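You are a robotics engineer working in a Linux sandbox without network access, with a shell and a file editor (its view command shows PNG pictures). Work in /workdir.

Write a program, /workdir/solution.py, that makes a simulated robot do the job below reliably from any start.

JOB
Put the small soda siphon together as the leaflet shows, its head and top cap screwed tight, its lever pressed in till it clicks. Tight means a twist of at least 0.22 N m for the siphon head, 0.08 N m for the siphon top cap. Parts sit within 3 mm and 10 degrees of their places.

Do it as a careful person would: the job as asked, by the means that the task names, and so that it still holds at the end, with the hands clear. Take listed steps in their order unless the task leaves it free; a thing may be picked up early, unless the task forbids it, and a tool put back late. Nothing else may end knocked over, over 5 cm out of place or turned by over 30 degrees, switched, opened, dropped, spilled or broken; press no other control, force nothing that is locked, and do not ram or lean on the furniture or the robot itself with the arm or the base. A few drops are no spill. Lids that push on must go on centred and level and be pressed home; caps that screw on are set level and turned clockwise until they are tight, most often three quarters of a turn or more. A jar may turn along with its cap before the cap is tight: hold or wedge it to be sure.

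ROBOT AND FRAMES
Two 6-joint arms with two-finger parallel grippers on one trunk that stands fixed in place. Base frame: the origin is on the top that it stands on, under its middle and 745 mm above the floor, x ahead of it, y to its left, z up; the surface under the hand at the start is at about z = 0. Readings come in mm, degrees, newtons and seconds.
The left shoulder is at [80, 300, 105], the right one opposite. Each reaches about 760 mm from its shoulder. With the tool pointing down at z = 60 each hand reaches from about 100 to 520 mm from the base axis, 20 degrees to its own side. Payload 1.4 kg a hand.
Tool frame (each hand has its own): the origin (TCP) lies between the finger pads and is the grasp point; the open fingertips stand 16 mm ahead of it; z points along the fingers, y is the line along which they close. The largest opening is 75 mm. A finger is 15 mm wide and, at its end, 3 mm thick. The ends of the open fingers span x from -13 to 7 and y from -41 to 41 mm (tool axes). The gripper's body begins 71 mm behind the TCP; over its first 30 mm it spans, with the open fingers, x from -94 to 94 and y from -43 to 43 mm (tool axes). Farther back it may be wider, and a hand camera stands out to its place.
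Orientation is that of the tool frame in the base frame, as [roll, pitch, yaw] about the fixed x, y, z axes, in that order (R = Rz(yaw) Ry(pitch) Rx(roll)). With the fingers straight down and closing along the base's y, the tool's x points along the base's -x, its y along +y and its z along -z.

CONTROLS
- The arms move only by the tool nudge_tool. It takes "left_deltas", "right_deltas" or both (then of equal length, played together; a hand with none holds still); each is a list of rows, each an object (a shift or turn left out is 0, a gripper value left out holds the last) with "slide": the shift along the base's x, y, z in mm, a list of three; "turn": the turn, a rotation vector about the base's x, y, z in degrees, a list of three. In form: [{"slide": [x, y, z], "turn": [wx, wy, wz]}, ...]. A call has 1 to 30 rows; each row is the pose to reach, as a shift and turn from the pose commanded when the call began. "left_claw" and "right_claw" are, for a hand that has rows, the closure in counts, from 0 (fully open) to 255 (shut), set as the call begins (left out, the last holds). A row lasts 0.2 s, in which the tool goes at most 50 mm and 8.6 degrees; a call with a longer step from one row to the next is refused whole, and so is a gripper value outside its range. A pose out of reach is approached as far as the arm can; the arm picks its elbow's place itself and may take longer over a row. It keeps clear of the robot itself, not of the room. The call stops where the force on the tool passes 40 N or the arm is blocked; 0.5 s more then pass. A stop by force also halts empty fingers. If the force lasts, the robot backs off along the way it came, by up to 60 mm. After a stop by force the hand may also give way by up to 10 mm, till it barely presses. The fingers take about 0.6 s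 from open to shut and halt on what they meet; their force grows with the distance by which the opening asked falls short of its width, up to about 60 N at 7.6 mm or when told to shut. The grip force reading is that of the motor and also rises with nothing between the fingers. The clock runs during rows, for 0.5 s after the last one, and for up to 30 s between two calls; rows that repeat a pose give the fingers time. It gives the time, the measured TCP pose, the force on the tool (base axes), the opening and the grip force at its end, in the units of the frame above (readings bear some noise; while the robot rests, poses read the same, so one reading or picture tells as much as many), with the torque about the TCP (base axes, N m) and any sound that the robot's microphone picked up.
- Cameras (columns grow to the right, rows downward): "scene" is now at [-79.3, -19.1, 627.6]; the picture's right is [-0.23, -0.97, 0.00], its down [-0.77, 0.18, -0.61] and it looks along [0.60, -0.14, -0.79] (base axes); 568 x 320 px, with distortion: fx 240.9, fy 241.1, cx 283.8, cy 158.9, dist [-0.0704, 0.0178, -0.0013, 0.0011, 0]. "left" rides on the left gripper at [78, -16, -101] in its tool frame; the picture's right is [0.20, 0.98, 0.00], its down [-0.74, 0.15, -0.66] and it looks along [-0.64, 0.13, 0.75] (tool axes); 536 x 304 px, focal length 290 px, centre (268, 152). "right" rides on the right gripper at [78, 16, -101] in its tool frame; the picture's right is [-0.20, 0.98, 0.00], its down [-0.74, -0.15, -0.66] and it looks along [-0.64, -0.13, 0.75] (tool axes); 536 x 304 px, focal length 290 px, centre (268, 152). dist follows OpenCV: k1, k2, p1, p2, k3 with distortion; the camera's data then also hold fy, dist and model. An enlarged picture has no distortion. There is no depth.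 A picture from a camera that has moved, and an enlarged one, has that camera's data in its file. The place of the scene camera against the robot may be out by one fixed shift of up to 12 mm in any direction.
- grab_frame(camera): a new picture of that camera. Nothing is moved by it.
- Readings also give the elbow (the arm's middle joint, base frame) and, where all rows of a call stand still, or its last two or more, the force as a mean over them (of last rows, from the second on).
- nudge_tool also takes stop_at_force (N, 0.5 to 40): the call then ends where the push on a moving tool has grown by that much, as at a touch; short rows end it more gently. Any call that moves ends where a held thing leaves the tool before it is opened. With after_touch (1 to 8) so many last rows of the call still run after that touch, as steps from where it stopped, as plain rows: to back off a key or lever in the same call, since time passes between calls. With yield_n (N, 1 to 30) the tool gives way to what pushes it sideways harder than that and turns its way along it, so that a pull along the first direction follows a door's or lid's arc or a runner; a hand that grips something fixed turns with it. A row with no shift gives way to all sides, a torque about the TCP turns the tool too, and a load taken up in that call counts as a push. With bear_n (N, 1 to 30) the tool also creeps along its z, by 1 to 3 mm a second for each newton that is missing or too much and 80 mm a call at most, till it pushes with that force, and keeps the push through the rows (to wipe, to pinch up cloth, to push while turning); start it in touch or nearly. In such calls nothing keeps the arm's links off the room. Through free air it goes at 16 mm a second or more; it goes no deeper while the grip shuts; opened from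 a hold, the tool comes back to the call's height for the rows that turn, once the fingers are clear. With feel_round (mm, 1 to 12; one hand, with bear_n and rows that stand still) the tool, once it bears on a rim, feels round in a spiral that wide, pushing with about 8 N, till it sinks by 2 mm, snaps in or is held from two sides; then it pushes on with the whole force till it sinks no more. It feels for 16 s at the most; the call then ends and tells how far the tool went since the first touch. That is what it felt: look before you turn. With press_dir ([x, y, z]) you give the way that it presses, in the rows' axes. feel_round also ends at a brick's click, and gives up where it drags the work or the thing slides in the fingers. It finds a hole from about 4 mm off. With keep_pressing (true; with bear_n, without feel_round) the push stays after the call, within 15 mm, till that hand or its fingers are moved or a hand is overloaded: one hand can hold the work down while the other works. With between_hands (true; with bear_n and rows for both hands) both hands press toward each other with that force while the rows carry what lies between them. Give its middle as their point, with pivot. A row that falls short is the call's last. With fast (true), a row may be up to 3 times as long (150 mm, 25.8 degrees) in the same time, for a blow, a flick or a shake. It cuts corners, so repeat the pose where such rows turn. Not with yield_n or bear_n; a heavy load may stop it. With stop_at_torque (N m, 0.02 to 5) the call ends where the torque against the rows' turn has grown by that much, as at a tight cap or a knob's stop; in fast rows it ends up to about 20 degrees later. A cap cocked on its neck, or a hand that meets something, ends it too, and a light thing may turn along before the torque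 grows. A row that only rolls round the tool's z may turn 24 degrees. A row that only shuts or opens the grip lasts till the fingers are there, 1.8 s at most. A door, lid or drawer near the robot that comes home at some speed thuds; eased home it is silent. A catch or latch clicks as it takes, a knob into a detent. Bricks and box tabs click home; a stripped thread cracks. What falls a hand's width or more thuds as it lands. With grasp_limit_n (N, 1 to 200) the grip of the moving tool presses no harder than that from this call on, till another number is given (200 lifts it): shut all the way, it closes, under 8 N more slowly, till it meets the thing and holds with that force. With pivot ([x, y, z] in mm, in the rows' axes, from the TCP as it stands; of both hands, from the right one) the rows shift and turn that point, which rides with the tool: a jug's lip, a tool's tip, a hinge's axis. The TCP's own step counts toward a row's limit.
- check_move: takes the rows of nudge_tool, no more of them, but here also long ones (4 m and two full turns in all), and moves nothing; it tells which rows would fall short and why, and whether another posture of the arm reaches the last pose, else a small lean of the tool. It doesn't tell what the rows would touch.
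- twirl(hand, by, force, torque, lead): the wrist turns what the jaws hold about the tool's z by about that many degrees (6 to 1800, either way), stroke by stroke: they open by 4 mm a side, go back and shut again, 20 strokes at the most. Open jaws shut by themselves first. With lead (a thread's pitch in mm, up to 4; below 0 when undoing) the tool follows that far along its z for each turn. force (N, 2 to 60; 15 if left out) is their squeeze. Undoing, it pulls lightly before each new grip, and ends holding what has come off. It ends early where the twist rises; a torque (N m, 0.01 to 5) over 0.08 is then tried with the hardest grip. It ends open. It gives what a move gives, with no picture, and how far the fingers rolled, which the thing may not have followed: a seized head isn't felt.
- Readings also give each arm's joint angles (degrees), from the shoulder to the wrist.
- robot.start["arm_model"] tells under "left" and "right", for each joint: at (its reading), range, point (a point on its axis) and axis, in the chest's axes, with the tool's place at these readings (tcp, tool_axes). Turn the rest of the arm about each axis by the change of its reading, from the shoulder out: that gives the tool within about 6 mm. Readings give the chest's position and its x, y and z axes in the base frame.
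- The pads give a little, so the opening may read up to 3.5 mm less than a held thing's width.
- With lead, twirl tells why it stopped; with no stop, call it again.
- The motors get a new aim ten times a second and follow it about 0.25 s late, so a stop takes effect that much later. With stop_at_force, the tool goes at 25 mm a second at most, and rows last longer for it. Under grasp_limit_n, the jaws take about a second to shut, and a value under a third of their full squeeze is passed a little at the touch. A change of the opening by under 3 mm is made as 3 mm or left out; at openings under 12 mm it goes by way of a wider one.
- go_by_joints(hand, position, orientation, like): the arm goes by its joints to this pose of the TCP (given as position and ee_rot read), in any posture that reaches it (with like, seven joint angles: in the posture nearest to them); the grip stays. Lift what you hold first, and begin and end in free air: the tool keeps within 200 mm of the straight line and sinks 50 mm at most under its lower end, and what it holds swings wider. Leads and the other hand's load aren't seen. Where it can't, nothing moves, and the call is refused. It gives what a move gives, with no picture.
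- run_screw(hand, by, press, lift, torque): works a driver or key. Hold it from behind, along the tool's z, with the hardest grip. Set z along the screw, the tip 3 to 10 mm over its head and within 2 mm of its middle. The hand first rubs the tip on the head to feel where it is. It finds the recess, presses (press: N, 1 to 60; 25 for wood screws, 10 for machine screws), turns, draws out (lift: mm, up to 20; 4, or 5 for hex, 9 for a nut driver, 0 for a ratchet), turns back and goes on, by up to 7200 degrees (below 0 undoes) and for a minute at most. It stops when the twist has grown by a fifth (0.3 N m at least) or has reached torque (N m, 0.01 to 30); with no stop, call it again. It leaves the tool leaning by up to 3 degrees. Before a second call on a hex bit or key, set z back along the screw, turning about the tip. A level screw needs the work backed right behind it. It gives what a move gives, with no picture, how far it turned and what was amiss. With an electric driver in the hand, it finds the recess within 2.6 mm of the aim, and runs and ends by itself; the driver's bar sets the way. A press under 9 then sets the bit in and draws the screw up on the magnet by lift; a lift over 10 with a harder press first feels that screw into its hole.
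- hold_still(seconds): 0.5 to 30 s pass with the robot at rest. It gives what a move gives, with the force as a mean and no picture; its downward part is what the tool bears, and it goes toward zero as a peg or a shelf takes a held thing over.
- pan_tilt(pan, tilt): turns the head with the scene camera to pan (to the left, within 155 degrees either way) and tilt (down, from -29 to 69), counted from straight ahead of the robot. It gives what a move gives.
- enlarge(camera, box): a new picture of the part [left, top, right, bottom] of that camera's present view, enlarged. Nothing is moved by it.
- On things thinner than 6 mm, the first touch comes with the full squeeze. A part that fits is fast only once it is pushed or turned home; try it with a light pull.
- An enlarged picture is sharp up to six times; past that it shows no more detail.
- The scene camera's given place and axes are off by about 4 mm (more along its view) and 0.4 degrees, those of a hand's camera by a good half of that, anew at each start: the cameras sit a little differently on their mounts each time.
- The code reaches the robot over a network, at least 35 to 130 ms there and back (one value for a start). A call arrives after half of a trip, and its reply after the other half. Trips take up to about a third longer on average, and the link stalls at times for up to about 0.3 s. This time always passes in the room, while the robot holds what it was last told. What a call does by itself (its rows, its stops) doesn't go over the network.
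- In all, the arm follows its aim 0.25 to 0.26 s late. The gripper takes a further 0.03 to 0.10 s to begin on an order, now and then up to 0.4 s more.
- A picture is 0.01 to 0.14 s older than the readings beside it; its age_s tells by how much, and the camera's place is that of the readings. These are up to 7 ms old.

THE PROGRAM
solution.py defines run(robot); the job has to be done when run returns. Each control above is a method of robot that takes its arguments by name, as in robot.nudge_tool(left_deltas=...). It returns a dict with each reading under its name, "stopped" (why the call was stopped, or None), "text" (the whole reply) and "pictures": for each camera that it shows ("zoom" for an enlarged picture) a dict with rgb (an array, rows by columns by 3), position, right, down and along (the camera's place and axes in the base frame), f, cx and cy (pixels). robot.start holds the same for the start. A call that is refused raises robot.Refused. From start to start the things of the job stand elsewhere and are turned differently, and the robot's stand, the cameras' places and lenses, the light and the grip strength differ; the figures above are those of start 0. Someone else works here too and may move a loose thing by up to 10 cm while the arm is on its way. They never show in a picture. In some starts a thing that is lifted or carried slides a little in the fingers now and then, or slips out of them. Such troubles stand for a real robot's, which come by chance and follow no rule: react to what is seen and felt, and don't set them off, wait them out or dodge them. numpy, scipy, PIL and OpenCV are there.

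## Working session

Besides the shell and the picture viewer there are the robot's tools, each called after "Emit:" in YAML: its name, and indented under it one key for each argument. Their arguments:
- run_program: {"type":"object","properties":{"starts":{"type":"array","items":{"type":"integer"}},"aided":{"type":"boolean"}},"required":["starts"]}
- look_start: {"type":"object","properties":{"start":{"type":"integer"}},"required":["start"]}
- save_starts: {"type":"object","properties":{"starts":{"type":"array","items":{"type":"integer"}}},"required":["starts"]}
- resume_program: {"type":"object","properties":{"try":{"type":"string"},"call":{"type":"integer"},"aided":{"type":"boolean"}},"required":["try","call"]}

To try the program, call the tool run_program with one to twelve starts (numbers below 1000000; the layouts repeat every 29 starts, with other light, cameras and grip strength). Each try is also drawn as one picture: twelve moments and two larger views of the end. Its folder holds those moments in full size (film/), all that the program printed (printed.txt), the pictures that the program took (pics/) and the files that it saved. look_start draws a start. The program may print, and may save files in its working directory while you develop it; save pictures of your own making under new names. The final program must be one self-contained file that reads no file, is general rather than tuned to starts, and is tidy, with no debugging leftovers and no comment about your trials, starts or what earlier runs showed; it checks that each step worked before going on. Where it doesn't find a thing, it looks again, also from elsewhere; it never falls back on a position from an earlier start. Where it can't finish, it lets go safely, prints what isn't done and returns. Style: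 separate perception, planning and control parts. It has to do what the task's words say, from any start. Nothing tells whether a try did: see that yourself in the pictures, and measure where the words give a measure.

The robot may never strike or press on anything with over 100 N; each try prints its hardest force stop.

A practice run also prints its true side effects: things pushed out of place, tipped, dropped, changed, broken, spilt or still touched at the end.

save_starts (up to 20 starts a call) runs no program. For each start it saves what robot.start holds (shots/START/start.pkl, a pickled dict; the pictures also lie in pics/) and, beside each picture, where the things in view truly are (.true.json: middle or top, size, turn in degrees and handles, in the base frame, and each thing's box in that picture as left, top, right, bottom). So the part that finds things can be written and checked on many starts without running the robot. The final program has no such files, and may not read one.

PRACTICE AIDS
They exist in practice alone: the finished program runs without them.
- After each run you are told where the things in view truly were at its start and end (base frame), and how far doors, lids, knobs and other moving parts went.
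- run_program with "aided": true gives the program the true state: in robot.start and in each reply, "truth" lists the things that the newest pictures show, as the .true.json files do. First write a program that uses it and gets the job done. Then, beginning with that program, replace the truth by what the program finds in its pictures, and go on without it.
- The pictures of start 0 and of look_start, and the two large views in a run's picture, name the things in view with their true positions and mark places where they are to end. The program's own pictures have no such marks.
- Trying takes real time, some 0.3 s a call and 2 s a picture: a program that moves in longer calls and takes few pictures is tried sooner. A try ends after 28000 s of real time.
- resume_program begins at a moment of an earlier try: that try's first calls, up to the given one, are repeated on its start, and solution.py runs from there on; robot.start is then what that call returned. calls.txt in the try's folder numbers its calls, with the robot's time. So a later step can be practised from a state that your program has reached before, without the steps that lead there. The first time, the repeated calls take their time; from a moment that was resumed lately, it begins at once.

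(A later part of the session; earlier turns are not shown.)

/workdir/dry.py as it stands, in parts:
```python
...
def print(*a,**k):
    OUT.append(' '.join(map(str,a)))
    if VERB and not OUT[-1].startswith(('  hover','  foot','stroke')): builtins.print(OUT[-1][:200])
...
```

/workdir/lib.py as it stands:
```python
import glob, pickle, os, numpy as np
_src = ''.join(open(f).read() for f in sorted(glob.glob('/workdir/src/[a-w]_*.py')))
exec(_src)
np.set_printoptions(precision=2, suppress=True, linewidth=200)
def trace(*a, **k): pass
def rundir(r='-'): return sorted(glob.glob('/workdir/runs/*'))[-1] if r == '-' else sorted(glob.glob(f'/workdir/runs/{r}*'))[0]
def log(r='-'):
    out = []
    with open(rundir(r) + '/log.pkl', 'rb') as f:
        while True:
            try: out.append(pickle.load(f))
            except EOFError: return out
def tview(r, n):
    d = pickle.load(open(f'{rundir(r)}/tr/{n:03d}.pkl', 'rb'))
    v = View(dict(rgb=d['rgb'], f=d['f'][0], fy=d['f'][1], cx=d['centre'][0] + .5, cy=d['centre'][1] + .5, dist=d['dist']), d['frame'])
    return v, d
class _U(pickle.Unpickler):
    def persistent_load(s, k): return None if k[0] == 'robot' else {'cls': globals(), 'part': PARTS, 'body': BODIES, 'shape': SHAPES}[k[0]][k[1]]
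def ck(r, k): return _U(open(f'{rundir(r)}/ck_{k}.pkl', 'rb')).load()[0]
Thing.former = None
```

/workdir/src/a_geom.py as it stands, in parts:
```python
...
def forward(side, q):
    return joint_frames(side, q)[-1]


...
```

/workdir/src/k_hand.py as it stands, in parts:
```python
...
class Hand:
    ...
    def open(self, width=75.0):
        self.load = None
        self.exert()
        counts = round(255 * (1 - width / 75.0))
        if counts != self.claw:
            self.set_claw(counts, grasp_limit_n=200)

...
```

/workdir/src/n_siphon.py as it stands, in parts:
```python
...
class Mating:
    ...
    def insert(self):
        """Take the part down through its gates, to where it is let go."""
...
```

```bash
cd /workdir && sed -n 232,335p runs/091_start193/out.txt | grep -v "# .*\(single\|siphon\)" | cut -c1-170 | sed -e 's/ M \[.*\] w/ w/' -e 's/ None {.*//' ; grep -n "class Mating" -A168 src/n_siphon.py | cut -d- -f2-
```

```text
   spin [(45.6, 42, 0.7, 0.18), (-160.8, -11, 0.17, 0.29), (-57.5, -21, 0.16, 0.82), (122.5, -20, 0.14, 0.61)]
  # 111 sight lever 0.72 n182 [254.21 254.98   0.06] axis [-0.72  0.05]
approach lever right 2 merit 44 lean 41 [ 64.75  43.32  75.52  25.27 -18.72 -21.5 ]
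  # 112 sight lever 0.65 n211 [252.98 253.26   2.02] axis [0.39 0.79]
  # 113 sight lever 0.60 n259 [250.79 252.21  -0.26] axis [-0.27  0.7 ]
at grasp t671.9 right p [254.26 216.89  18.26] lag [ 0.19 -1.1   2.21] E [-0.07  0.36 -0.76 -0.04] F [-1.6 -2.9 -0.1] w 35.6 0.0
lifted t675.2 right p [253.38 215.78  37.91] lag [-1.61 -1.23 -5.47] E [ 0.03 -0.65  1.23 -0.  ] F [ 4.5  8.2 -0.9] w 12.6 49.9
  # 114 inspect lever 0.63 n160 [250.72 251.11  18.52] axis [0.43 0.95]
   in hand change [-0.03  0.44  0.21] [ 1.04  0.14 -0.1 ]
  gone []
  # 115 inspect lever 0.67 n161 [412.21  38.45 260.23] axis [-0.99  0.34]
   in hand change [ 0.46  0.04 -0.33] [ 0.22  0.07 -0.29]
  # 116 sight bottle 0.79 n185 [412.82  38.19  -0.95] axis [-0.05 -0.34]
  # 117 sight bottle 0.73 n137 [412.96  39.45   0.83] axis [ 0.04 -0.09]
  hover 1 [  0.09   0.33 248.91]
   compare [ 1.35  2.44 -0.22] [-0.01 -0.42  0.05] [0.6  0.67]
  foot [  1.44   2.77 248.69] bias [ 1.31  2.42 -0.37]
  hover 0 [ -0.23   0.27 244.76]
   compare [-0.15  0.18  0.02] [-0.06  0.04 -0.01] [0.61 0.69]
  foot [ -0.38   0.45 244.78] bias [ 1.17  2.61 -0.31]
  hover 0 [  0.31   0.33 244.91]
descend 238 foot [ -0.     0.11 237.88] t700.6 right p [387.81   9.85 257.03] lag [ 0.19  0.28 -2.17] E [-0.07  0.19  0.61  0.  ] F [1.5 1.9 2.3] w 
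descend 235.5 foot [  0.45   0.48 235.75] t701.6 right p [388.24  10.2  254.85] lag [ 0.61  0.65 -1.87] E [-0.11  0.16  0.6   0.  ] F [1.6 2.  1.7] M [-0.06  0.03  0.04] 
  hover 0 [  0.1    0.21 233.4 ]
   compare [ 0.09 -0.44 -0.13] [ 0.18  0.33 -0.15] [0.56 0.74]
  foot [  0.19  -0.23 233.27] bias [ 1.25  2.2  -0.38]
  hover 1 [  0.17  -0.35 233.14]
descend 226.5 foot [  0.5   -0.33 225.1 ] t713.6 right p [388.19   9.67 244.08] lag [ 0.62  0.5  -2.18] E [-0.12 -0.25  0.61 -0.01] F [1.8 2.4 0.8] M [-0.04  0.05  0.  ] 
descend 222.0 foot [  0.49  -0.41 222.1 ] t714.6 right p [388.17   9.59 241.08] lag [ 0.55  0.49 -2.33] E [-0.16 -0.29  0.64 -0.01] F [1.9 2.1 2.2] M [-0.03  0.04 -0.02] 
press 6 foot [ -0.14  -1.01 218.31] t717.0 right p [387.54   9.03 237.35] lag [-0.37  0.09 -2.06] E [-0.09 -0.15 -5.63 -0.01] F [1.6 1.4 7.1] w 12.6
press 9 foot [ -0.43  -1.44 217.53] t718.5 right p [387.28   8.62 236.64] lag [-0.46 -0.48 -2.7 ] E [-0.25 -0.18 -8.6  -0.03] F [-0.4  1.1  9. ] w 1
press 12 foot [ -0.95  -2.6  215.53] t720.1 right p [386.78   7.62 234.89] lag [-0.53 -1.49 -4.03] E [ -0.38  -0.2  -11.42  -0.02] F [-4.8 -5.   5.1] M [ 0.2  -0.21  0.12
press 15 foot [ -1.19  -2.78 214.62] t721.7 right p [386.62   7.5  234.15] lag [-0.79 -0.86 -4.32] E [ -0.34  -0.19 -14.35  -0.02] F [-1.6 -3.  10.9] M [ 0.29 -0.33  0.03
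press 18 foot [ -1.9   -3.07 211.55] t723.3 right p [386.08   7.28 231.4 ] lag [-0.16 -1.07 -6.25] E [ -0.62  -0.48 -16.89  -0.02] F [-1.  -0.7 14.6] M [ 0.29 -0.25  0.01
press 21 foot [ -2.36  -4.05 208.04] t724.9 right p [385.75   6.51 228.31] lag [ 0.14 -0.35 -7.98] E [ -0.89  -0.67 -19.39  -0.03] F [-0.2 -0.7 17. ] M [ 0.32 -0.33 -0.01
press 24 foot [ -2.36  -3.68 203.11] t726.3 right p [385.97   6.97 223.74] lag [  2.32   0.48 -11.3 ] E [ -1.62  -1.36 -21.32  -0.04] F [-1.3 -1.  17.2] M [ 0.41 -0.44 -0
  STOPPED 507 stopped in row 4 (right hand): the arm was blocked; the commanded pose is now the measured one
Trouble: the right hand was stopped: stopped in row 4 (right hand): the arm was blocked; the commanded pose is now the measured one
  # 130 inspect lever 0.50 n189 [399.5   20.24 228.11] axis [0.48 1.6 ]
   in hand change [ 0.52 -6.17 -0.36] [-1.85  0.1   0.63]
  gone []
  # 132 seated plunger 0.51 n32 [413.72  37.93 205.64] axis [0.45 0.54]
seated plunger (array([0.19, 0.22, 0.64]), array([0.45, 0.54]))
===== STEP 7 put the lever in place: call 513 clock 732.7 real 816 cpu 104
  gone []
Trouble: the right hand fell short of its goal
  # 133 inspect lever 0.62 n196 [ 292.3  -212.29  495.85] axis [-34.65 -12.01]
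   in hand change [-0.33 -3.34 -0.11] [ 1.15 -0.06 -1.13]
  gone []
  gone []
   spin [(46.0, 41, 0.75, 0.31), (-174.0, -2, 0.27, 0.27), (-53.4, -11, 0.16, 0.48), (-140.7, -5, 0.22, 0.44)]
  # 136 inspect lever 0.63 n195 [291.36  77.55  30.53] axis [ 0.05 -0.62]
   in hand change [-0.01  0.38  0.17] [ 0.03  0.03 -0.46]
put down t756.2 right p [256.85  79.69  17.85] lag [-0.04 -0.72  6.15] E [ 1.09  0.65 -2.72  0.22] F [-0.1  0.6  3. ] w 12.6 49.8
  # 137 sight lever 0.72 n193 [291.03  79.76  -0.66] axis [-0.38 -0.99]
Trouble: the lever cannot be fitted as it is held
  gone []
lever merits [ 42.  41.  40.  39.  35.  42.  43.  45.  45.  45.  44.  43.  40.  36. -99. -99. -99. -99. -99. -99. -99. -99. -99. -99. -99. -99. -99. -99. -99. -99. -99. -
  # 138 sight lever 0.61 n228 [291.09  79.04  -0.73] axis [-0.46  0.02]
approach lever right 2 merit 42 lean 41 [72.07 28.43 96.39 41.63 39.78 68.27]
  # 139 sight lever 0.69 n207 [290.42  79.17  -0.04] axis [-0.27 -0.35]
  # 140 sight lever 0.59 n258 [291.76  77.98  -0.53] axis [0.45 0.03]
at grasp t783.3 right p [254.45  78.03  17.18] lag [-0.2  -2.56  0.53] E [-0.21 -0.05 -0.47  0.01] F [-0.3 -1.6 -0.2] w 35.6 0.0
lifted t786.7 right p [253.29  75.54  39.42] lag [-1.06 -2.47 -3.19] E [-0.48 -0.12  0.64  0.  ] F [ 0.3  1.7 -0.9] w 12.6 50.0
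  # 141 inspect lever 0.65 n156 [289.96  75.57  21.5 ] axis [0.35 1.55]
   in hand change [ 0.62  0.34 -0.86] [0.37 0.29 0.41]
  gone []
  # 142 inspect lever 0.63 n159 [411.45  35.38 257.15] axis [0.43 0.27]
   in hand change [ 0.27  0.12 -0.13] [ 0.19  0.04 -0.3 ]
  # 143 sight bottle 0.82 n174 [413.38  36.23  -0.93] axis [0.17 0.22]
  # 144 sight bottle 0.66 n137 [411.7   36.92   0.33] axis [ 0.03 -0.12]
  hover 1 [  0.35   0.5  248.93]
   compare [ 1.14  1.64 -0.27] [ 0.86  0.2  -0.09] [0.61 0.65]
  foot [  1.49   2.14 248.67] bias [ 1.13  1.55 -0.52]
  hover 0 [  0.11  -0.04 245.93]
   compare [ 0.23 -0.14 -0.07] [ 0.13  0.07 -0.08] [0.6 0.7]
  foot [  0.35  -0.18 245.86] bias [ 1.35  1.42 -0.61]
  hover 3 [  0.17  -0.38 246.19]
descend 238 foot [  0.67   0.07 238.37] t816.9 right p [387.5    9.09 256.5 ] lag [ 0.35 -1.13 -0.97] E [-0.03 -0.17  0.13  0.03] F [1.9 2.2 1.9] w 
7:class Mating:
    """A held part on its way into the siphon. Heights are those of its foot.
    The bias is how far it truly hangs from where it is reckoned to be."""

    def __init__(self, mover, hand, spin):
        self.mover, self.eyes, self.bottle = mover, mover.eyes, mover.world.bottle
        self.hand, self.watcher, self.thing, self.part = hand, mover.partner(hand), hand.load, hand.load.part
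        self.spin = spin
        self.top = self.part.gates[0] + 14
        steep = unit(apply(inv(self.thing.in_hand), self.eyes.mounts[hand.side][:3, 3]))[2] > 0.8
        own = () if steep or self.part.name == 'tube' else (hand.side,)
        self.cameras = own + (self.watcher.side, 'scene')
        self.bias, self.offset, self.height, self.lag = np.zeros(3), np.zeros(3), self.top, np.zeros(6)

    def pose_at(self, height):
        return pose(self.bottle.T[:3, 3] + height * EZ, rot_z(self.spin))

    def tool(self, height):
        return shifted(self.pose_at(height), self.offset - self.bias) @ inv(self.thing.in_hand)

    @property
    def held(self):
        return shifted(self.hand.pose @ self.thing.in_hand, self.bias)

    @property
    def foot(self):
        return self.held[:3, 3] - self.bottle.T[:3, 3]

    @property
    def mouth(self):
        return self.pose_at(self.part.gates[0])[:3, 3]

    def present(self):
        """Bring the part over the siphon, and the other hand's camera to where it sees both from the side."""
        mover, eyes, hand = self.mover, self.eyes, self.hand
        mover.go(hand, hand.joints_for(self.tool(self.top)))
        mover.check_load(hand)
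        cameras = [name for name in self.cameras if name != self.watcher.side and eyes.commands(name, self.mouth)]
        seen = hand.side in cameras and eyes.sight(hand, self.bottle)
        if not (self.post_watcher(*cameras[:1]) and eyes.sight(self.watcher, self.bottle) or seen):
            self.bottle.suspect = True
            raise Trouble('the bottle is not where it was')

    def post_watcher(self, camera=None):
        """Take the other hand to a lookout across the view of a camera. Tells whether there is one."""
        watcher, blind = self.watcher, camera and heading(self.mouth - self.eyes.camera(camera).eye)
        for lookout in self.mover.planner.posts(self.hand, self.part, self.tool(self.part.release), blind)[:3]:
            watcher.open()
            if self.mover.drive(watcher, lookout.plan):
                return True
        return False

    def views(self, gate, reach):
        """Views of the part over a gate. If the cameras as they stand are not enough, the watcher goes round."""
        for name in self.cameras:
            yield self.eyes.over_siphon(name, self.thing, self.held, gate, reach)
        if self.post_watcher(self.watcher.side):
            yield self.eyes.over_siphon(self.watcher.side, self.thing, self.held, gate, reach)

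    def measure(self, gate, reach):
        """See from two sides how the part truly hangs over a gate. Tells whether that worked."""
        T = self.eyes.compare(self.thing, self.views(gate, reach), self.held, gate, reach)
        if T is None:
            return False
        held = self.hand.pose @ self.thing.in_hand
        turn = align(held[:3, 2], T[:3, 2]) if self.thing.body.round else T[:3, :3] @ held[:3, :3].T
        held = turned(held, turn, apply(held, self.part.grip))
        self.thing.in_hand, self.bias = inv(self.hand.pose) @ held, T[:3, 3] - held[:3, 3]
        print('  foot', self.foot, 'bias', self.bias)  # dev
        return True

    def sink(self, height, speed=6.0):
        """Straight down or up, allowing for the lag of the joints."""
        hand, heights = self.hand, np.linspace(self.height, height, 2 + int(abs(height - self.height) / 4))
        path = [hand.joints_for(self.tool(z)) for z in heights]
        self.height = height
        hand.require(hand.follow([hand.aim] + [q + hand.lead(q) + self.lag for q in path[1:]], speed))

    def hover(self, height, across):
        """Come down to a height in free air, again and again till the joints' lag in sinking is learnt."""
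        for attempt in range(8):
            self.sink(height + 8)
            self.sink(height)
            miss = self.foot - self.offset - height * EZ
            there = norm(miss[:2]) < across * max(1.0, attempt / 4) and abs(miss[2]) < 1.8
            behind = np.clip(self.hand.joints_for(self.tool(height)) - self.hand.joints, -1.0, 1.0)
            self.lag += (0.25 if there else 0.6) * behind
            if there:
                break
        print('  hover', attempt, self.foot)  # dev

    def descend(self, height, leeway):
        """Sink till the foot is at a height, pushing no more than gently. Tells whether it got about there."""
        self.sink(height)
        if self.foot[2] > height + 1.0:
            self.sink(height - min(self.foot[2] - height, 3.0))
        state(self.hand, f'descend {height} foot {self.foot}')  # dev
        return self.foot[2] < height + leeway

    def insert(self):
        """Take the part down through its gates, to where it is let go."""
        gates = self.part.gates
        try:
            self.hover(gates[0] + 7, 3.0)
            if not (self.measure(gates[0], 4.0) or self.measure(gates[0], 10.0)):
                raise Trouble(f'the {self.part.name} cannot be seen over the siphon')
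            for gate, below in zip(gates, [gate + 4 for gate in gates[1:]] + [self.part.release]):
                self.pass_gate(gate, below)
            if self.part.name == 'lever':
                self.press_home()
        except Exception:
            self.bottle.oriented, self.bottle.doubt = False, 12.0
            self.hand.exert(self.part.weight, apply(self.thing.in_hand, self.thing.body.centre))
            self.height = self.foot[2]
            self.sink(self.top)
            raise

    def pass_gate(self, gate, below):
        """Line the part up over a gate and peck till it is through. Later rounds try a little to each side."""
        for attempt in range(6):
            self.offset = np.zeros(3)
            for _ in range(3):
                self.hover(gate + 3, 1.2)
                before = self.bias
                if not self.measure(gate, 3.0) or norm((self.bias - before)[:2]) < 1.2:
                    break
            self.offset = 0.8 * (attempt > 1) * direction(90 * attempt)
            for _ in range(3):
                self.hover(gate + 3, 0.6)
                if self.peck(gate, below):
                    return
                self.bottle.landmark = None
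        raise Trouble(f'the {self.part.name} does not go in')

    def peck(self, gate, below):
        """Sink through a gate to a height below it, stage by stage. Tells whether the part got in."""
        for depth in [depth for depth in (5, 15, 30, 55, 85, 120) if depth < gate - below - 2] + [gate - below]:
            if not self.descend(gate - depth, np.clip(depth / 5, 2, 12)):
                if depth > 10:
                    raise Trouble(f'the {self.part.name} sticks on its way down')
                return False
        return True

    def press_home(self):
        """Push ever harder till there is a click."""
        link = self.mover.link
        link.heard = []
        for force in range(6, 32, 3):
            self.hand.exert(-force, self.part.depth)
            self.sink(self.part.seat)
            state(self.hand, f'press {force} foot {self.foot}')  # dev
            if link.heard:
                break
        self.hand.exert()
        self.sink(self.part.seat)
        if not link.heard:
            raise Trouble(f'the {self.part.name} does not click')

    def let_go(self):
        """Open the hand and draw it back."""
        hand = self.hand
        T = pose(self.mover.planner.site + EZ * self.part.berth, rot_z(heading(self.held[:3, 0])))
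        hand.relax()
        hand.open(self.part.opening)
        self.thing.shape, self.bottle.landmark = self.thing.body.shape, None
        self.mover.world.fit(self.thing, T)
        hand.line(backed(hand.pose, 35))
```

```bash
cd /workdir && cat > x3.py <<'E'
from lib import *
import sys
L=log(sys.argv[1]); side=sys.argv[2]; t0,t1=map(float,sys.argv[3:5])
for r in L:
    if t0<=r['t']<=t1 and r['side']==side:
        A=forward(side,r['aims'][-1]); Q=forward(side,r['q'])
        print(r['t'],len(r['aims']),'aim',A[:3,3].round(0),'lag',(Q-A)[:3,3].round(1),'dq',(r['q']-r['aims'][-1]).round(1),'F',r['F'].round(),'w',r['w'],(r['stopped'] or '')[:12])
E
python3 x3.py 091_start193 right 724 745; grep -n "STEP 9" runs/091_start191/out.txt; python3 - <<'E'
import sys; sys.path.insert(0,'/workdir')
from lib import *
print([r['t'] for r in log('091_start191') if r['stopped']])
E
```

```text
724.9 5 aim [343. -40. 143.] lag [47.4 43.7 82.5] dq [ -0.   -5.7  -5.2 -13.8  -0.3  -0.1] F [-0. -1. 17.] w 12.6 
726.3 4 aim [335. -48. 133.] lag [56.6 51.2 87.4] dq [ -0.1  -6.3  -5.7 -16.   -0.4  -0.2] F [-1. -1. 17.] w 12.6 
728.2 4 aim [326. -56. 125.] lag [ 70.7  66.4 109. ] dq [ -0.1  -8.1  -6.5 -21.1  -0.8   0.1] F [-1. -1.  1.] w 12.6 stopped in r
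730.5 9 aim [393.   6. 275.] lag [ -7.7  -7.6 -14.8] dq [ 0.   0.   1.8  2.2  0.2 -0.1] F [-3. -2. -4.] w 12.6 
732.7 4 aim [386.  -2. 260.] lag [ -6.7  -6.8 -15.1] dq [ 0.1  0.7  1.1  2.4  0.5 -0. ] F [-0. -1. -2.] w 12.6 
737.1 12 aim [ 275. -222.  499.] lag [ -5.9  -5.8 -16.7] dq [-1.9  0.2 -0.1  4.3 -1.6 -1.1] F [-1.  2. -5.] w 12.6 
737.9 1 aim [ 275. -222.  499.] lag [ -6.   -5.9 -16.7] dq [-1.7  0.2 -0.1  4.4 -1.4 -1. ] F [ 0.  1. -2.] w 12.6 
739.7 1 aim [ 269. -228.  482.] lag [-0.4 -1.2  0.2] dq [-0.9  0.  -0.2  0.2 -0.8  0. ] F [ 1. -3. -8.] w 12.6 
741.7 2 aim [ 275. -222.  499.] lag [-1.5 -1.1  0.3] dq [-0.5  0.1 -0.7  0.6 -0.5 -0. ] F [ 0. -3. -8.] w 12.6 
306:===== STEP 9 put the cap in place: call 533 clock 731.6 real 684 cpu 92
[750.6, 789.1]
```

```bash
cd /workdir && cat > x5.py <<'E'
from lib import *
import re
R=[]
for f in sorted(glob.glob('runs/0[89][0-9]*/out.txt')):
    r=f.split('/')[1]
    P=[re.match(r'press (\d+) foot \[(.*?)\] t([\d.]+) (\w+)',l) for l in open(f) if l.startswith('press ')]
    if not P: continue
    L={(e['t'],e['side']):e for e in log(r)}
    seqs=[]
    for m in P:
        if m.group(1)=='6': seqs.append([])
        seqs[-1].append(m)
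    for s in seqs:
        m=s[-1]; e=L[(float(m.group(3)),m.group(4))]
        R.append((int(m.group(1)),round(np.abs(e['q']-e['aims'][-1]).max(),1),np.array(m.group(2).split(),float).round(1),r,len(seqs)))
print(collections.Counter(r[0] for r in R))
for r in sorted(R,key=lambda r:-r[1])[:10]: print(*r)
print('multi',[(r[3],r[0]) for r in R if r[4]>1])
E
python3 x5.py; python3 x3.py 091_start191 left 745 792 | cut -c1-150; grep -n "TRUNK\|trunk\|ROBOT_BALLS" src/*.py | cut -c1-170
```

```text
Counter({18: 60, 15: 16, 21: 3, 30: 1, 24: 1})
18 16.3 [ -3.3   2.5 208.4] 082_start111 1
21 16.2 [  0.5  -4.8 208.8] 090_start183 1
24 16.0 [ -2.4  -3.7 203.1] 091_start193 2
30 15.1 [ -3.1   3.5 204.2] 080_start91 2
18 14.9 [ -2.    2.4 209.3] 081_start105 1
21 14.7 [ -4.9   1.9 208.2] 085_start138 1
18 14.7 [ -2.9   1.6 213.7] 091_start190 1
18 14.6 [ -3.4   2.2 212.8] 081_start103 1
18 13.8 [  0.8  -3.7 213.3] 084_start125 1
18 13.7 [ -1.2  -3.4 211.6] 080_start88 1
multi [('080_start91', 30), ('080_start91', 18), ('091_start193', 24), ('091_start193', 18)]
745.1 1 aim [  56. -144.  111.] lag [ 1.6 -0.6  2.9] dq [ 0.2 -0.5  0.1 -0.3  0.1  0.1] F [-0. -0.  0.] w 49.9 
747.0 7 aim [  66. -137.   86.] lag [ 0.1 -1.4 -1.4] dq [-0.2  0.4 -0.2 -0.1 -0.5 -0.1] F [-1. -2.  3.] w 49.9 
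748.9 4 aim [  59. -150.   64.] lag [ 1.4 -0.5  3.7] dq [ 0.1 -0.4 -0.2  0.3 -0.1  0.4] F [ 0. -0.  2.] w 49.9 
750.6 5 aim [  52. -161.   44.] lag [1.5 2.4 6.9] dq [ 0.3 -1.2  0.   1.1  0.3  0.3] F [-0.  9. -1.] w 49.9 left hand ou
752.4 6 aim [  69. -135.   92.] lag [ 0.7  0.8 -6.1] dq [-0.   0.4  0.7 -0.7 -0.5 -0.2] F [-1. -5. -2.] w 49.9 
753.6 3 aim [  69. -134.   86.] lag [ 0.3 -1.1 -0.1] dq [ 0.   0.1  0.1 -0.4 -0.  -0. ] F [ 0. -1.  1.] w 49.9 
756.4 1 aim [  69. -134.   86.] lag [ 0.4 -0.1 -0.7] dq [ 0.1  0.1  0.  -0.1  0.1 -0. ] F [-1.  2. -0.] w 75.0 
758.3 7 aim [  56. -144.  111.] lag [ 2.3  1.1 -0.6] dq [ 0.3 -0.4  0.7 -0.4  0.1  0. ] F [ 0. -4.  2.] w 75.0 
760.5 1 aim [  56. -142.  111.] lag [ 2.2 -0.4 -1.4] dq [ 0.3  0.2  0.1 -0.1  0.1  0. ] F [ 1. -2.  2.] w 75.0 
761.9 1 aim [  56. -142.  111.] lag [ 2.2 -0.4 -1.5] dq [ 0.4  0.2  0.  -0.1  0.2  0.1] F [ 1. -0.  0.] w 49.9 
763.8 7 aim [  67. -138.   86.] lag [ 0.2 -0.5 -3.1] dq [-0.2  0.4 -0.1 -0.1 -0.7 -0.2] F [-0. -3.  1.] w 49.9 
765.6 4 aim [  60. -150.   64.] lag [ 1.3 -1.   2.4] dq [ 0.1 -0.1 -0.5  0.5 -0.2 -0. ] F [ 0. -1.  1.] w 49.9 
767.5 5 aim [  51. -160.   45.] lag [2.8 0.9 0.7] dq [ 0.3 -0.1 -0.3  0.8  0.   0.4] F [-1.  3.  2.] w 49.9 
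768.2 1 aim [  49. -161.   44.] lag [4.6 2.1 1.5] dq [ 0.5 -0.3 -0.4  1.5  0.   0.8] F [0. 1. 1.] w 49.9 
769.0 1 aim [  47. -162.   43.] lag [6.3 3.  2.1] dq [ 0.7 -0.5 -0.5  2.   0.   1. ] F [0. 2. 2.] w 49.9 
769.8 1 aim [  45. -163.   43.] lag [8.  3.8 2.6] dq [ 0.9 -0.6 -0.6  2.5  0.   1.3] F [0. 0. 0.] w 49.9 
770.5 1 aim [  44. -164.   42.] lag [9.7 4.6 3.1] dq [ 1.1 -0.8 -0.7  3.   0.   1.6] F [-0.  1.  0.] w 49.9 
771.7 3 aim [  54. -159.   45.] lag [ 7.   5.8 -3.1] dq [ 0.9 -0.1 -0.1  2.   0.1  1. ] F [-1.  1. -1.] w 49.9 
773.5 6 aim [  73. -130.   85.] lag [ 7.   4.6 -3. ] dq [ 0.9  0.1 -0.3  1.7 -0.   1. ] F [ 0. -2. -0.] w 49.9 
774.7 3 aim [  79. -125.   82.] lag [ 7.6  3.8 -0.5] dq [ 0.9 -0.  -0.6  1.9 -0.2  1.3] F [-1.  1. -1.] w 49.9 
777.1 1 aim [  79. -125.   82.] lag [ 7.5  4.2 -0.4] dq [ 0.9 -0.  -0.6  2.1 -0.2  1.3] F [-0.  1. -0.] w 75.0 
779.1 7 aim [  56. -144.  111.] lag [9.5 5.4 2.3] dq [ 1.1 -0.5  0.2  1.1 -0.   1.3] F [-0.  4. -1.] w 75.0 
779.9 1 aim [  56. -144.  111.] lag [9.5 5.4 2.3] dq [ 1.1 -0.5  0.2  1.1 -0.   1.3] F [ 0.  2. -2.] w 75.0 
780.6 1 aim [  66. -138.  113.] lag [-0.7 -0.   0. ] dq [-0.1  0.  -0.   0.   0.   0. ] F [ 0.  4. -1.] w 75.0 
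782.6 1 aim [  56. -144.  111.] lag [-0.3 -1.8  0.7] dq [-0.2  0.6 -1.   0.5 -0.5 -0.3] F [ 0. -2.  1.] w 75.0 
784.0 1 aim [  56. -144.  111.] lag [-0.4 -1.5  0.2] dq [-0.2  0.7 -1.2  0.7 -0.4 -0.3] F [ 1. -2.  0.] w 49.9 
786.0 7 aim [  67. -137.   86.] lag [-0.9 -1.7 -2.8] dq [-0.3  0.8 -0.7  0.5 -0.5 -0.2] F [ 1. -4.  2.] w 49.9 
787.7 4 aim [  59. -149.   64.] lag [-0.  -2.3  2.3] dq [-0.2  0.3 -1.1  1.  -0.4  0.2] F [0. 1. 2.] w 49.9 
789.1 5 aim [  54. -161.   42.] lag [ 0.5  5.5 11.4] dq [-1.  -3.8  3.1 -2.5 -4.6 -7. ] F [ 1. -4.  1.] w 49.9 left hand ou
790.9 6 aim [  72. -134.   95.] lag [ 0.5  0.2 -4.5] dq [ 0.1  0.6  0.2 -0.2  0.2 -0.1] F [-2.  5. -4.] w 49.9 
791.8 2 aim [  72. -134.   91.] lag [0.6 0.  0.5] dq [ 0.1  0.1 -0.3  0.3  0.   0.1] F [-0.  1.  0.] w 49.9 
src/f_survey.py:8:ROBOT_BALLS = np.array(BASE_PLATES + [(0, 0, z, 52) for z in (0, 40)] + [(-z / 8, 0, z, 32) for z in range(60, 420, 30)]
src/f_survey.py:38:        return np.vstack([ROBOT_BALLS] + [hand.arm_balls() for hand in self.eyes.hands.values()] + others)
src/f_survey.py:173:        screen = np.vstack([ROBOT_BALLS] + arms + things) + (0, 0, 0, 10 if name == 'scene' else 2)
src/g_collide.py:105:TRUNK = [Column((0, 0), 48, 64), Balls([(-z / 8, 0, z, 32) for z in range(60, 660, 30)])]
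src/g_collide.py:139:        own += [(solid.distance(as_read) - radii).min(1) - 12 for solid in TRUNK] + [swing_radius(joints) - 35]
src/h_plan.py:156:        obstacles += [(solid, 7) for solid in TRUNK] + [(Planes(wall), 12) for wall in world.ground.walls]
src/h_plan.py:227:        others = [ROBOT_BALLS] + [self.world.balls_of(one) for one in self.world.loose() if one is not thing]
src/h_plan.py:434:        screen = Balls(np.vstack([ROBOT_BALLS] + screens + ([] if busy is None else [busy])))
```

```bash
cd /workdir; ls; wc -l src/*.py; cat build.sh final.sh
```

```text
__pycache__
bak
build.sh
cov.py
cov.sh
dev.py
dry.py
e1.py
ed.py
exp.py
exp_back.py
exp_off.py
final.sh
g1.py
g10.py
g11.py
g12.py
g13.py
g14.py
g15.py
g2.py
g3.py
g4.py
g5.py
g6.py
g7.py
g8.py
g9.py
h1.py
last.sh
lg.py
lib.py
m1.py
m10.py
m11.py
m12.py
m2.py
m3.py
m4.py
m5.py
m6.py
m7.py
m8.py
m9.py
m9b.py
mont.py
o.sh
off.py
p1.py
p2.py
p3.py
pics
pl.py
pl2.py
plot.py
runs
sc.py
shots
solution.py
src
start0
sv.py
sv2.py
sv3.py
t1.py
t2.py
t3.py
t4.py
t5.py
t6.py
t7.py
t8.py
t9.py
tmp
tr.py
tw.py
tw2.py
tw3.py
tw4.py
tw5.py
v1.py
v2.py
v3.py
v4.py
wrap.py
x1.py
x2.py
x3.py
x4.py
x5.py
   209 src/a_geom.py
   193 src/b_shapes.py
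   169 src/c_parts.py
   283 src/d_vision.py
   116 src/e_calib.py
   171 src/f_scene.py
   251 src/f_sight.py
   183 src/f_survey.py
   208 src/g_collide.py
   453 src/h_plan.py
   253 src/k_hand.py
   286 src/m_moves.py
   259 src/n_siphon.py
   325 src/p_job.py
    87 src/x_dev.py
  3446 total
cd /workdir; cat src/[a-w]_*.py src/x_dev.py exp.py > solution.py; python3 -m py_compile solution.py
cd /workdir && cat src/[a-w]_*.py | grep -v '  # dev$' > solution.py && python3 -c "import ast;ast.parse(open('solution.py').read())"
```

```bash
cd /workdir; cat src/k_hand.py
```

```text
# =====================================================================================
# Control: the link to the robot and the two hands
# =====================================================================================

class Trouble(Exception):
    """A step has gone wrong. It can be tried again after a new look."""


class Link:
    """The robot's tools, and the newest readings that they gave."""

    def __init__(self, robot):
        self.robot, self.heard = robot, []
        self.note(robot.start)

    def note(self, reply):
        self.readings = reply
        self.poses = {side: read_pose(side, reply) for side in SIDES}

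    def call(self, tool, **arguments):
        try:
            reply = getattr(self.robot, tool)(**arguments)
        except self.robot.Refused as refusal:
            raise Trouble(f'{tool} was refused: {refusal}') from None
        if 'clock' in reply:
            self.note(reply)
            shortfalls = (line for line in reply['text'].splitlines() if 'out of reach' in line)
            reply['stopped'] = reply['stopped'] or next(shortfalls, None)
        if reply.get('heard'):
            self.heard.append(reply['heard'])
        return reply


def eased(costs):
    """Indices into a path, whose steps cost so many rows each, for rows that start and end gently."""
    total = np.cumsum(np.r_[0.0, costs])
    count = 1
    while True:
        k = np.arange(count) + 0.75
        rates = np.minimum(1.0, np.minimum(k, k[::-1]) / 2.0)
        if rates.sum() >= total[-1]:
            indices = np.arange(len(total))
            return np.interp(np.cumsum(rates) / rates.sum() * total[-1], total + 1e-9 * indices, indices)
        count += 1


class Hand:
    """An arm with its gripper. Poses are true ones, as far as the calibration knows; the aim is the joints' command."""

    PLAY = 0.11

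    def __init__(self, link, model):
        self.link, self.model, self.side = link, model, model.side
        self.aim = self.read
        self.play = 0.0
        self.claw = 0
        self.load, self.width, self.attempts = None, 0.0, 0
        self.push, self.push_point, self.twist = np.zeros(3), np.zeros(3), 0.0

    @property
    def read(self):
        return inverse(self.side, self.link.poses[self.side])

    @property
    def joints(self):
        return self.read + (self.play, 0, 0, 0, 0, 0)

    @property
    def pose(self):
        return self.model.true_pose(self.joints)

    @property
    def opening(self):
        return self.link.readings[self.side + '_grip_width']

    @property
    def idle(self):
        return self.load is None and self.claw < 255

    @property
    def holds(self):
        """Whether the fingers are still as far apart as their load kept them."""
        return self.opening > self.width - min(4.0, self.width / 2)

    @property
    def force(self):
        return np.array(self.link.readings[self.side + '_contact_force'], float)

    @property
    def torque(self):
        return np.array(self.link.readings[self.side + '_wrist_torque'], float)

    @property
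    def lag(self):
        """How far the TCP is from where its aim should hold it: large where something is in the way."""
        return self.link.poses[self.side][:3, 3] - forward(self.side, self.aim - self.lead(self.read))[:3, 3]

    @property
    def hindrance(self):
        """How much of the lag is more than friction accounts for."""
        return norm(self.lag) - 7 - max(0.0, outreach(self.side, self.aim) - 400) / 25

    @property
    def strain(self):
        """How far the joints trail their aim, beyond what the hand's push accounts for."""
        return self.aim - self.joints - self.lead(self.joints)

    def lead(self, joints):
        """How far the aim must be ahead of the soft joints for the hand's push and its twist about the upright."""
        if not self.push.any() and not self.twist:
            return np.zeros(6)
        return levers(self.side, joints, self.push_point) @ np.r_[self.push, 0, 0, self.twist] / JOINT_SPRING

    def exert(self, up=0.0, point=(0, 0, 0), twist=0.0):
        """From the next move on, push upward with so many newtons at a point of the tool's frame, and twist."""
        self.push, self.push_point, self.twist = up * EZ, np.array(point, float), twist

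    def effort(self, point=(0, 0, 0), twisting=False):
        """The force with which a point of the tool pushes on the room, and the twist, by the strain of the joints."""
        A = levers(self.side, self.read, point)[:, [0, 1, 2, 5] if twisting else [0, 1, 2]]
        strain = (self.aim - self.read) * JOINT_SPRING
        return np.linalg.lstsq(A / JOINT_FRICTION[:, None], strain / JOINT_FRICTION, rcond=None)[0]

    def balls(self, bare=False):
        """The balls of the hand and, unless it is taken bare, of its load."""
        own = hand_balls(self.side, self.opening)
        if bare or self.load is None:
            return own
        return np.vstack([own, moved_balls(self.load.in_hand, self.load.body.balls)])

    def arm_balls(self, joints=None, bare=False):
        """The balls of the whole arm as it stands, or in some postures."""
        centres, radii = arm_balls(self.model, self.joints if joints is None else joints, self.balls(bare))
        return np.c_[centres.reshape(-1, 3), np.tile(radii, len(centres))]

    def joints_for(self, T, give=1.0):
        """The posture for a pose. A joint that would pass its limit by no more than so many degrees stays there."""
        joints = self.model.joints_for(T)
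        if joint_margin(self.side, joints) < -give:
            raise Trouble(f'the {self.side} hand cannot reach its goal')
        return np.clip(joints, JOINT_LOW[self.side] - 1, JOINT_HIGH[self.side] + 1)

    def send(self, aims, **options):
        """One call, with a row for each aim. Gives the reply."""
        start, before = forward(self.side, self.aim), self.read[0]
        rows = [{'slide': (T[:3, 3] - start[:3, 3]).tolist(), 'turn': rotvec(T[:3, :3] @ start[:3, :3].T).tolist()}
                for T in (forward(self.side, aim) for aim in aims)]
        reply = self.link.call('nudge_tool', **{self.side + '_deltas': rows}, **options)
        for swing in np.diff([before] + [aim[0] + before - self.aim[0] for aim in aims[:-1]] + [self.read[0]]):
            self.play = float(np.clip(self.play - swing, -self.PLAY, self.PLAY))
        self.aim = self.read if reply['stopped'] or 'bear_n' in options else aims[-1]
        return reply

    def follow(self, path, speed=36.0, turn=7.5, **options):
        """Run through a dense path of aims at so many millimetres and degrees a row. Gives why it stopped, or None."""
        path = np.array(path)
        poses = [forward(self.side, aim) for aim in path]
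        costs = np.array([max(np.divide(gap(a, b), (speed, turn))) for a, b in zip(poses, poses[1:])])
        costs = np.maximum(costs, np.abs(np.diff(path, axis=0)).max(1) / 10.0)
        calls = math.ceil(costs.sum() / 24 + 1e-6)
        shares = costs.sum() * np.arange(1, calls + 1) / calls
        ends = np.minimum(np.searchsorted(np.cumsum(costs), shares) + 1, len(costs))
        for first, last in zip(np.r_[0, ends[:-1]], ends):
            at = first + eased(costs[first:last])
            aims = np.stack([np.interp(at, np.arange(len(path)), q) for q in path.T], 1)
            stopped = self.send(aims, **options)['stopped']
            if stopped:
                return stopped
        return None

    def require(self, stopped):
        if stopped:
            raise Trouble(f'the {self.side} hand was stopped: {stopped}')

    def travel(self, corners, speed=36.0):
        """Follow a planned path through free air."""
        path = np.vstack([between_joints(a, b, 8.0)[1:] for a, b in zip(corners, corners[1:])])
        self.require(self.follow([self.aim] + [joints + self.lead(joints) for joints in path], speed))
        if self.hindrance > 2:
            self.send([self.aim])
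        if self.hindrance > 2:
            self.aim = self.read
            raise Trouble(f'the {self.side} hand fell short of its goal')

    def sweep(self, poses, keep_lag=False, give=1.0, **options):
        """Go through closely spaced poses. The joints' present lag is kept, or fades out."""
        lag = self.strain
        fade = np.ones(len(poses)) if keep_lag else np.linspace(1, 0, len(poses) + 1)[1:]
        path = [self.joints_for(T, give) for T in poses]
        return self.follow([self.aim] + [q + self.lead(q) + lag * share for q, share in zip(path, fade)], **options)

    def line(self, goal, speed=12.0, keep_lag=False):
        """Go straight to a pose, or as nearly as the joints' limits allow."""
        start = self.pose
        count = 1 + int(max(np.divide(gap(start, goal), (5.0, 2.0))))
        poses = [blend(start, goal, (k + 1) / count) for k in range(count)]
        self.require(self.sweep(poses, keep_lag, 8.0, speed=speed, turn=5.0))

    def miss(self, goal, point=(0, 0, 0)):
        """From a point of the tool's frame to where it would be with the hand at the goal."""
        return apply(goal, point) - apply(self.pose, point)

    def reach(self, goal, point=(0, 0, 0), across=0.6, rise=1.0, speed=12.0):
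        """Go to a pose in a straight line, and creep till a point of the tool's frame is that near to its place.
        The joints stick and slip, so their lag is averaged over the tries, and the later tries ask for less."""
        joints, trim = self.joints_for(goal), 0.0
        if max(np.divide(gap(self.pose, goal), (4.0, 2.0))) > 1:
            self.line(goal, speed)
        for attempt in range(18):
            miss = self.miss(goal, point)
            if max(norm(miss[:2]) / across, abs(miss[2]) / rise, gap(self.pose, goal)[1] / 0.9) < max(1.0, attempt / 8):
                return
            if self.hindrance > 0:
                self.line(self.pose)
                break
            trim = (trim + self.strain) / 2
            self.require(self.send([joints + self.lead(joints) + trim + 0.3 * (joints - self.joints)])['stopped'])
        if norm(self.miss(goal, point)) > 4:
            raise Trouble(f'the {self.side} hand is held back')

    def set_claw(self, counts, **options):
        self.claw = counts
        return self.send([self.aim], **{self.side + '_claw': counts}, **options)

    def relax(self, keep_weight=False):
        """Stop pushing, and stay."""
        if not (keep_weight and self.load):
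            self.exert()
        self.line(self.pose, 8.0)

    def open(self, width=75.0):
        self.load = None
        self.exert()
        counts = round(255 * (1 - width / 75.0))
        if counts != self.claw:
            self.set_claw(counts, grasp_limit_n=200)

    def pinch(self, width):
        """Bring the fingers to an opening, as for a soft thing that any set force would crush."""
        self.open(width)
        self.send([self.aim])

    def close(self, force):
        """Shut the fingers with that force, and wait till they rest. Gives the opening."""
        self.set_claw(255, grasp_limit_n=force)
        for _ in range(4):
            before = self.opening
            self.send([self.aim])
            if abs(self.opening - before) < 0.5:
                break
        return self.opening
```

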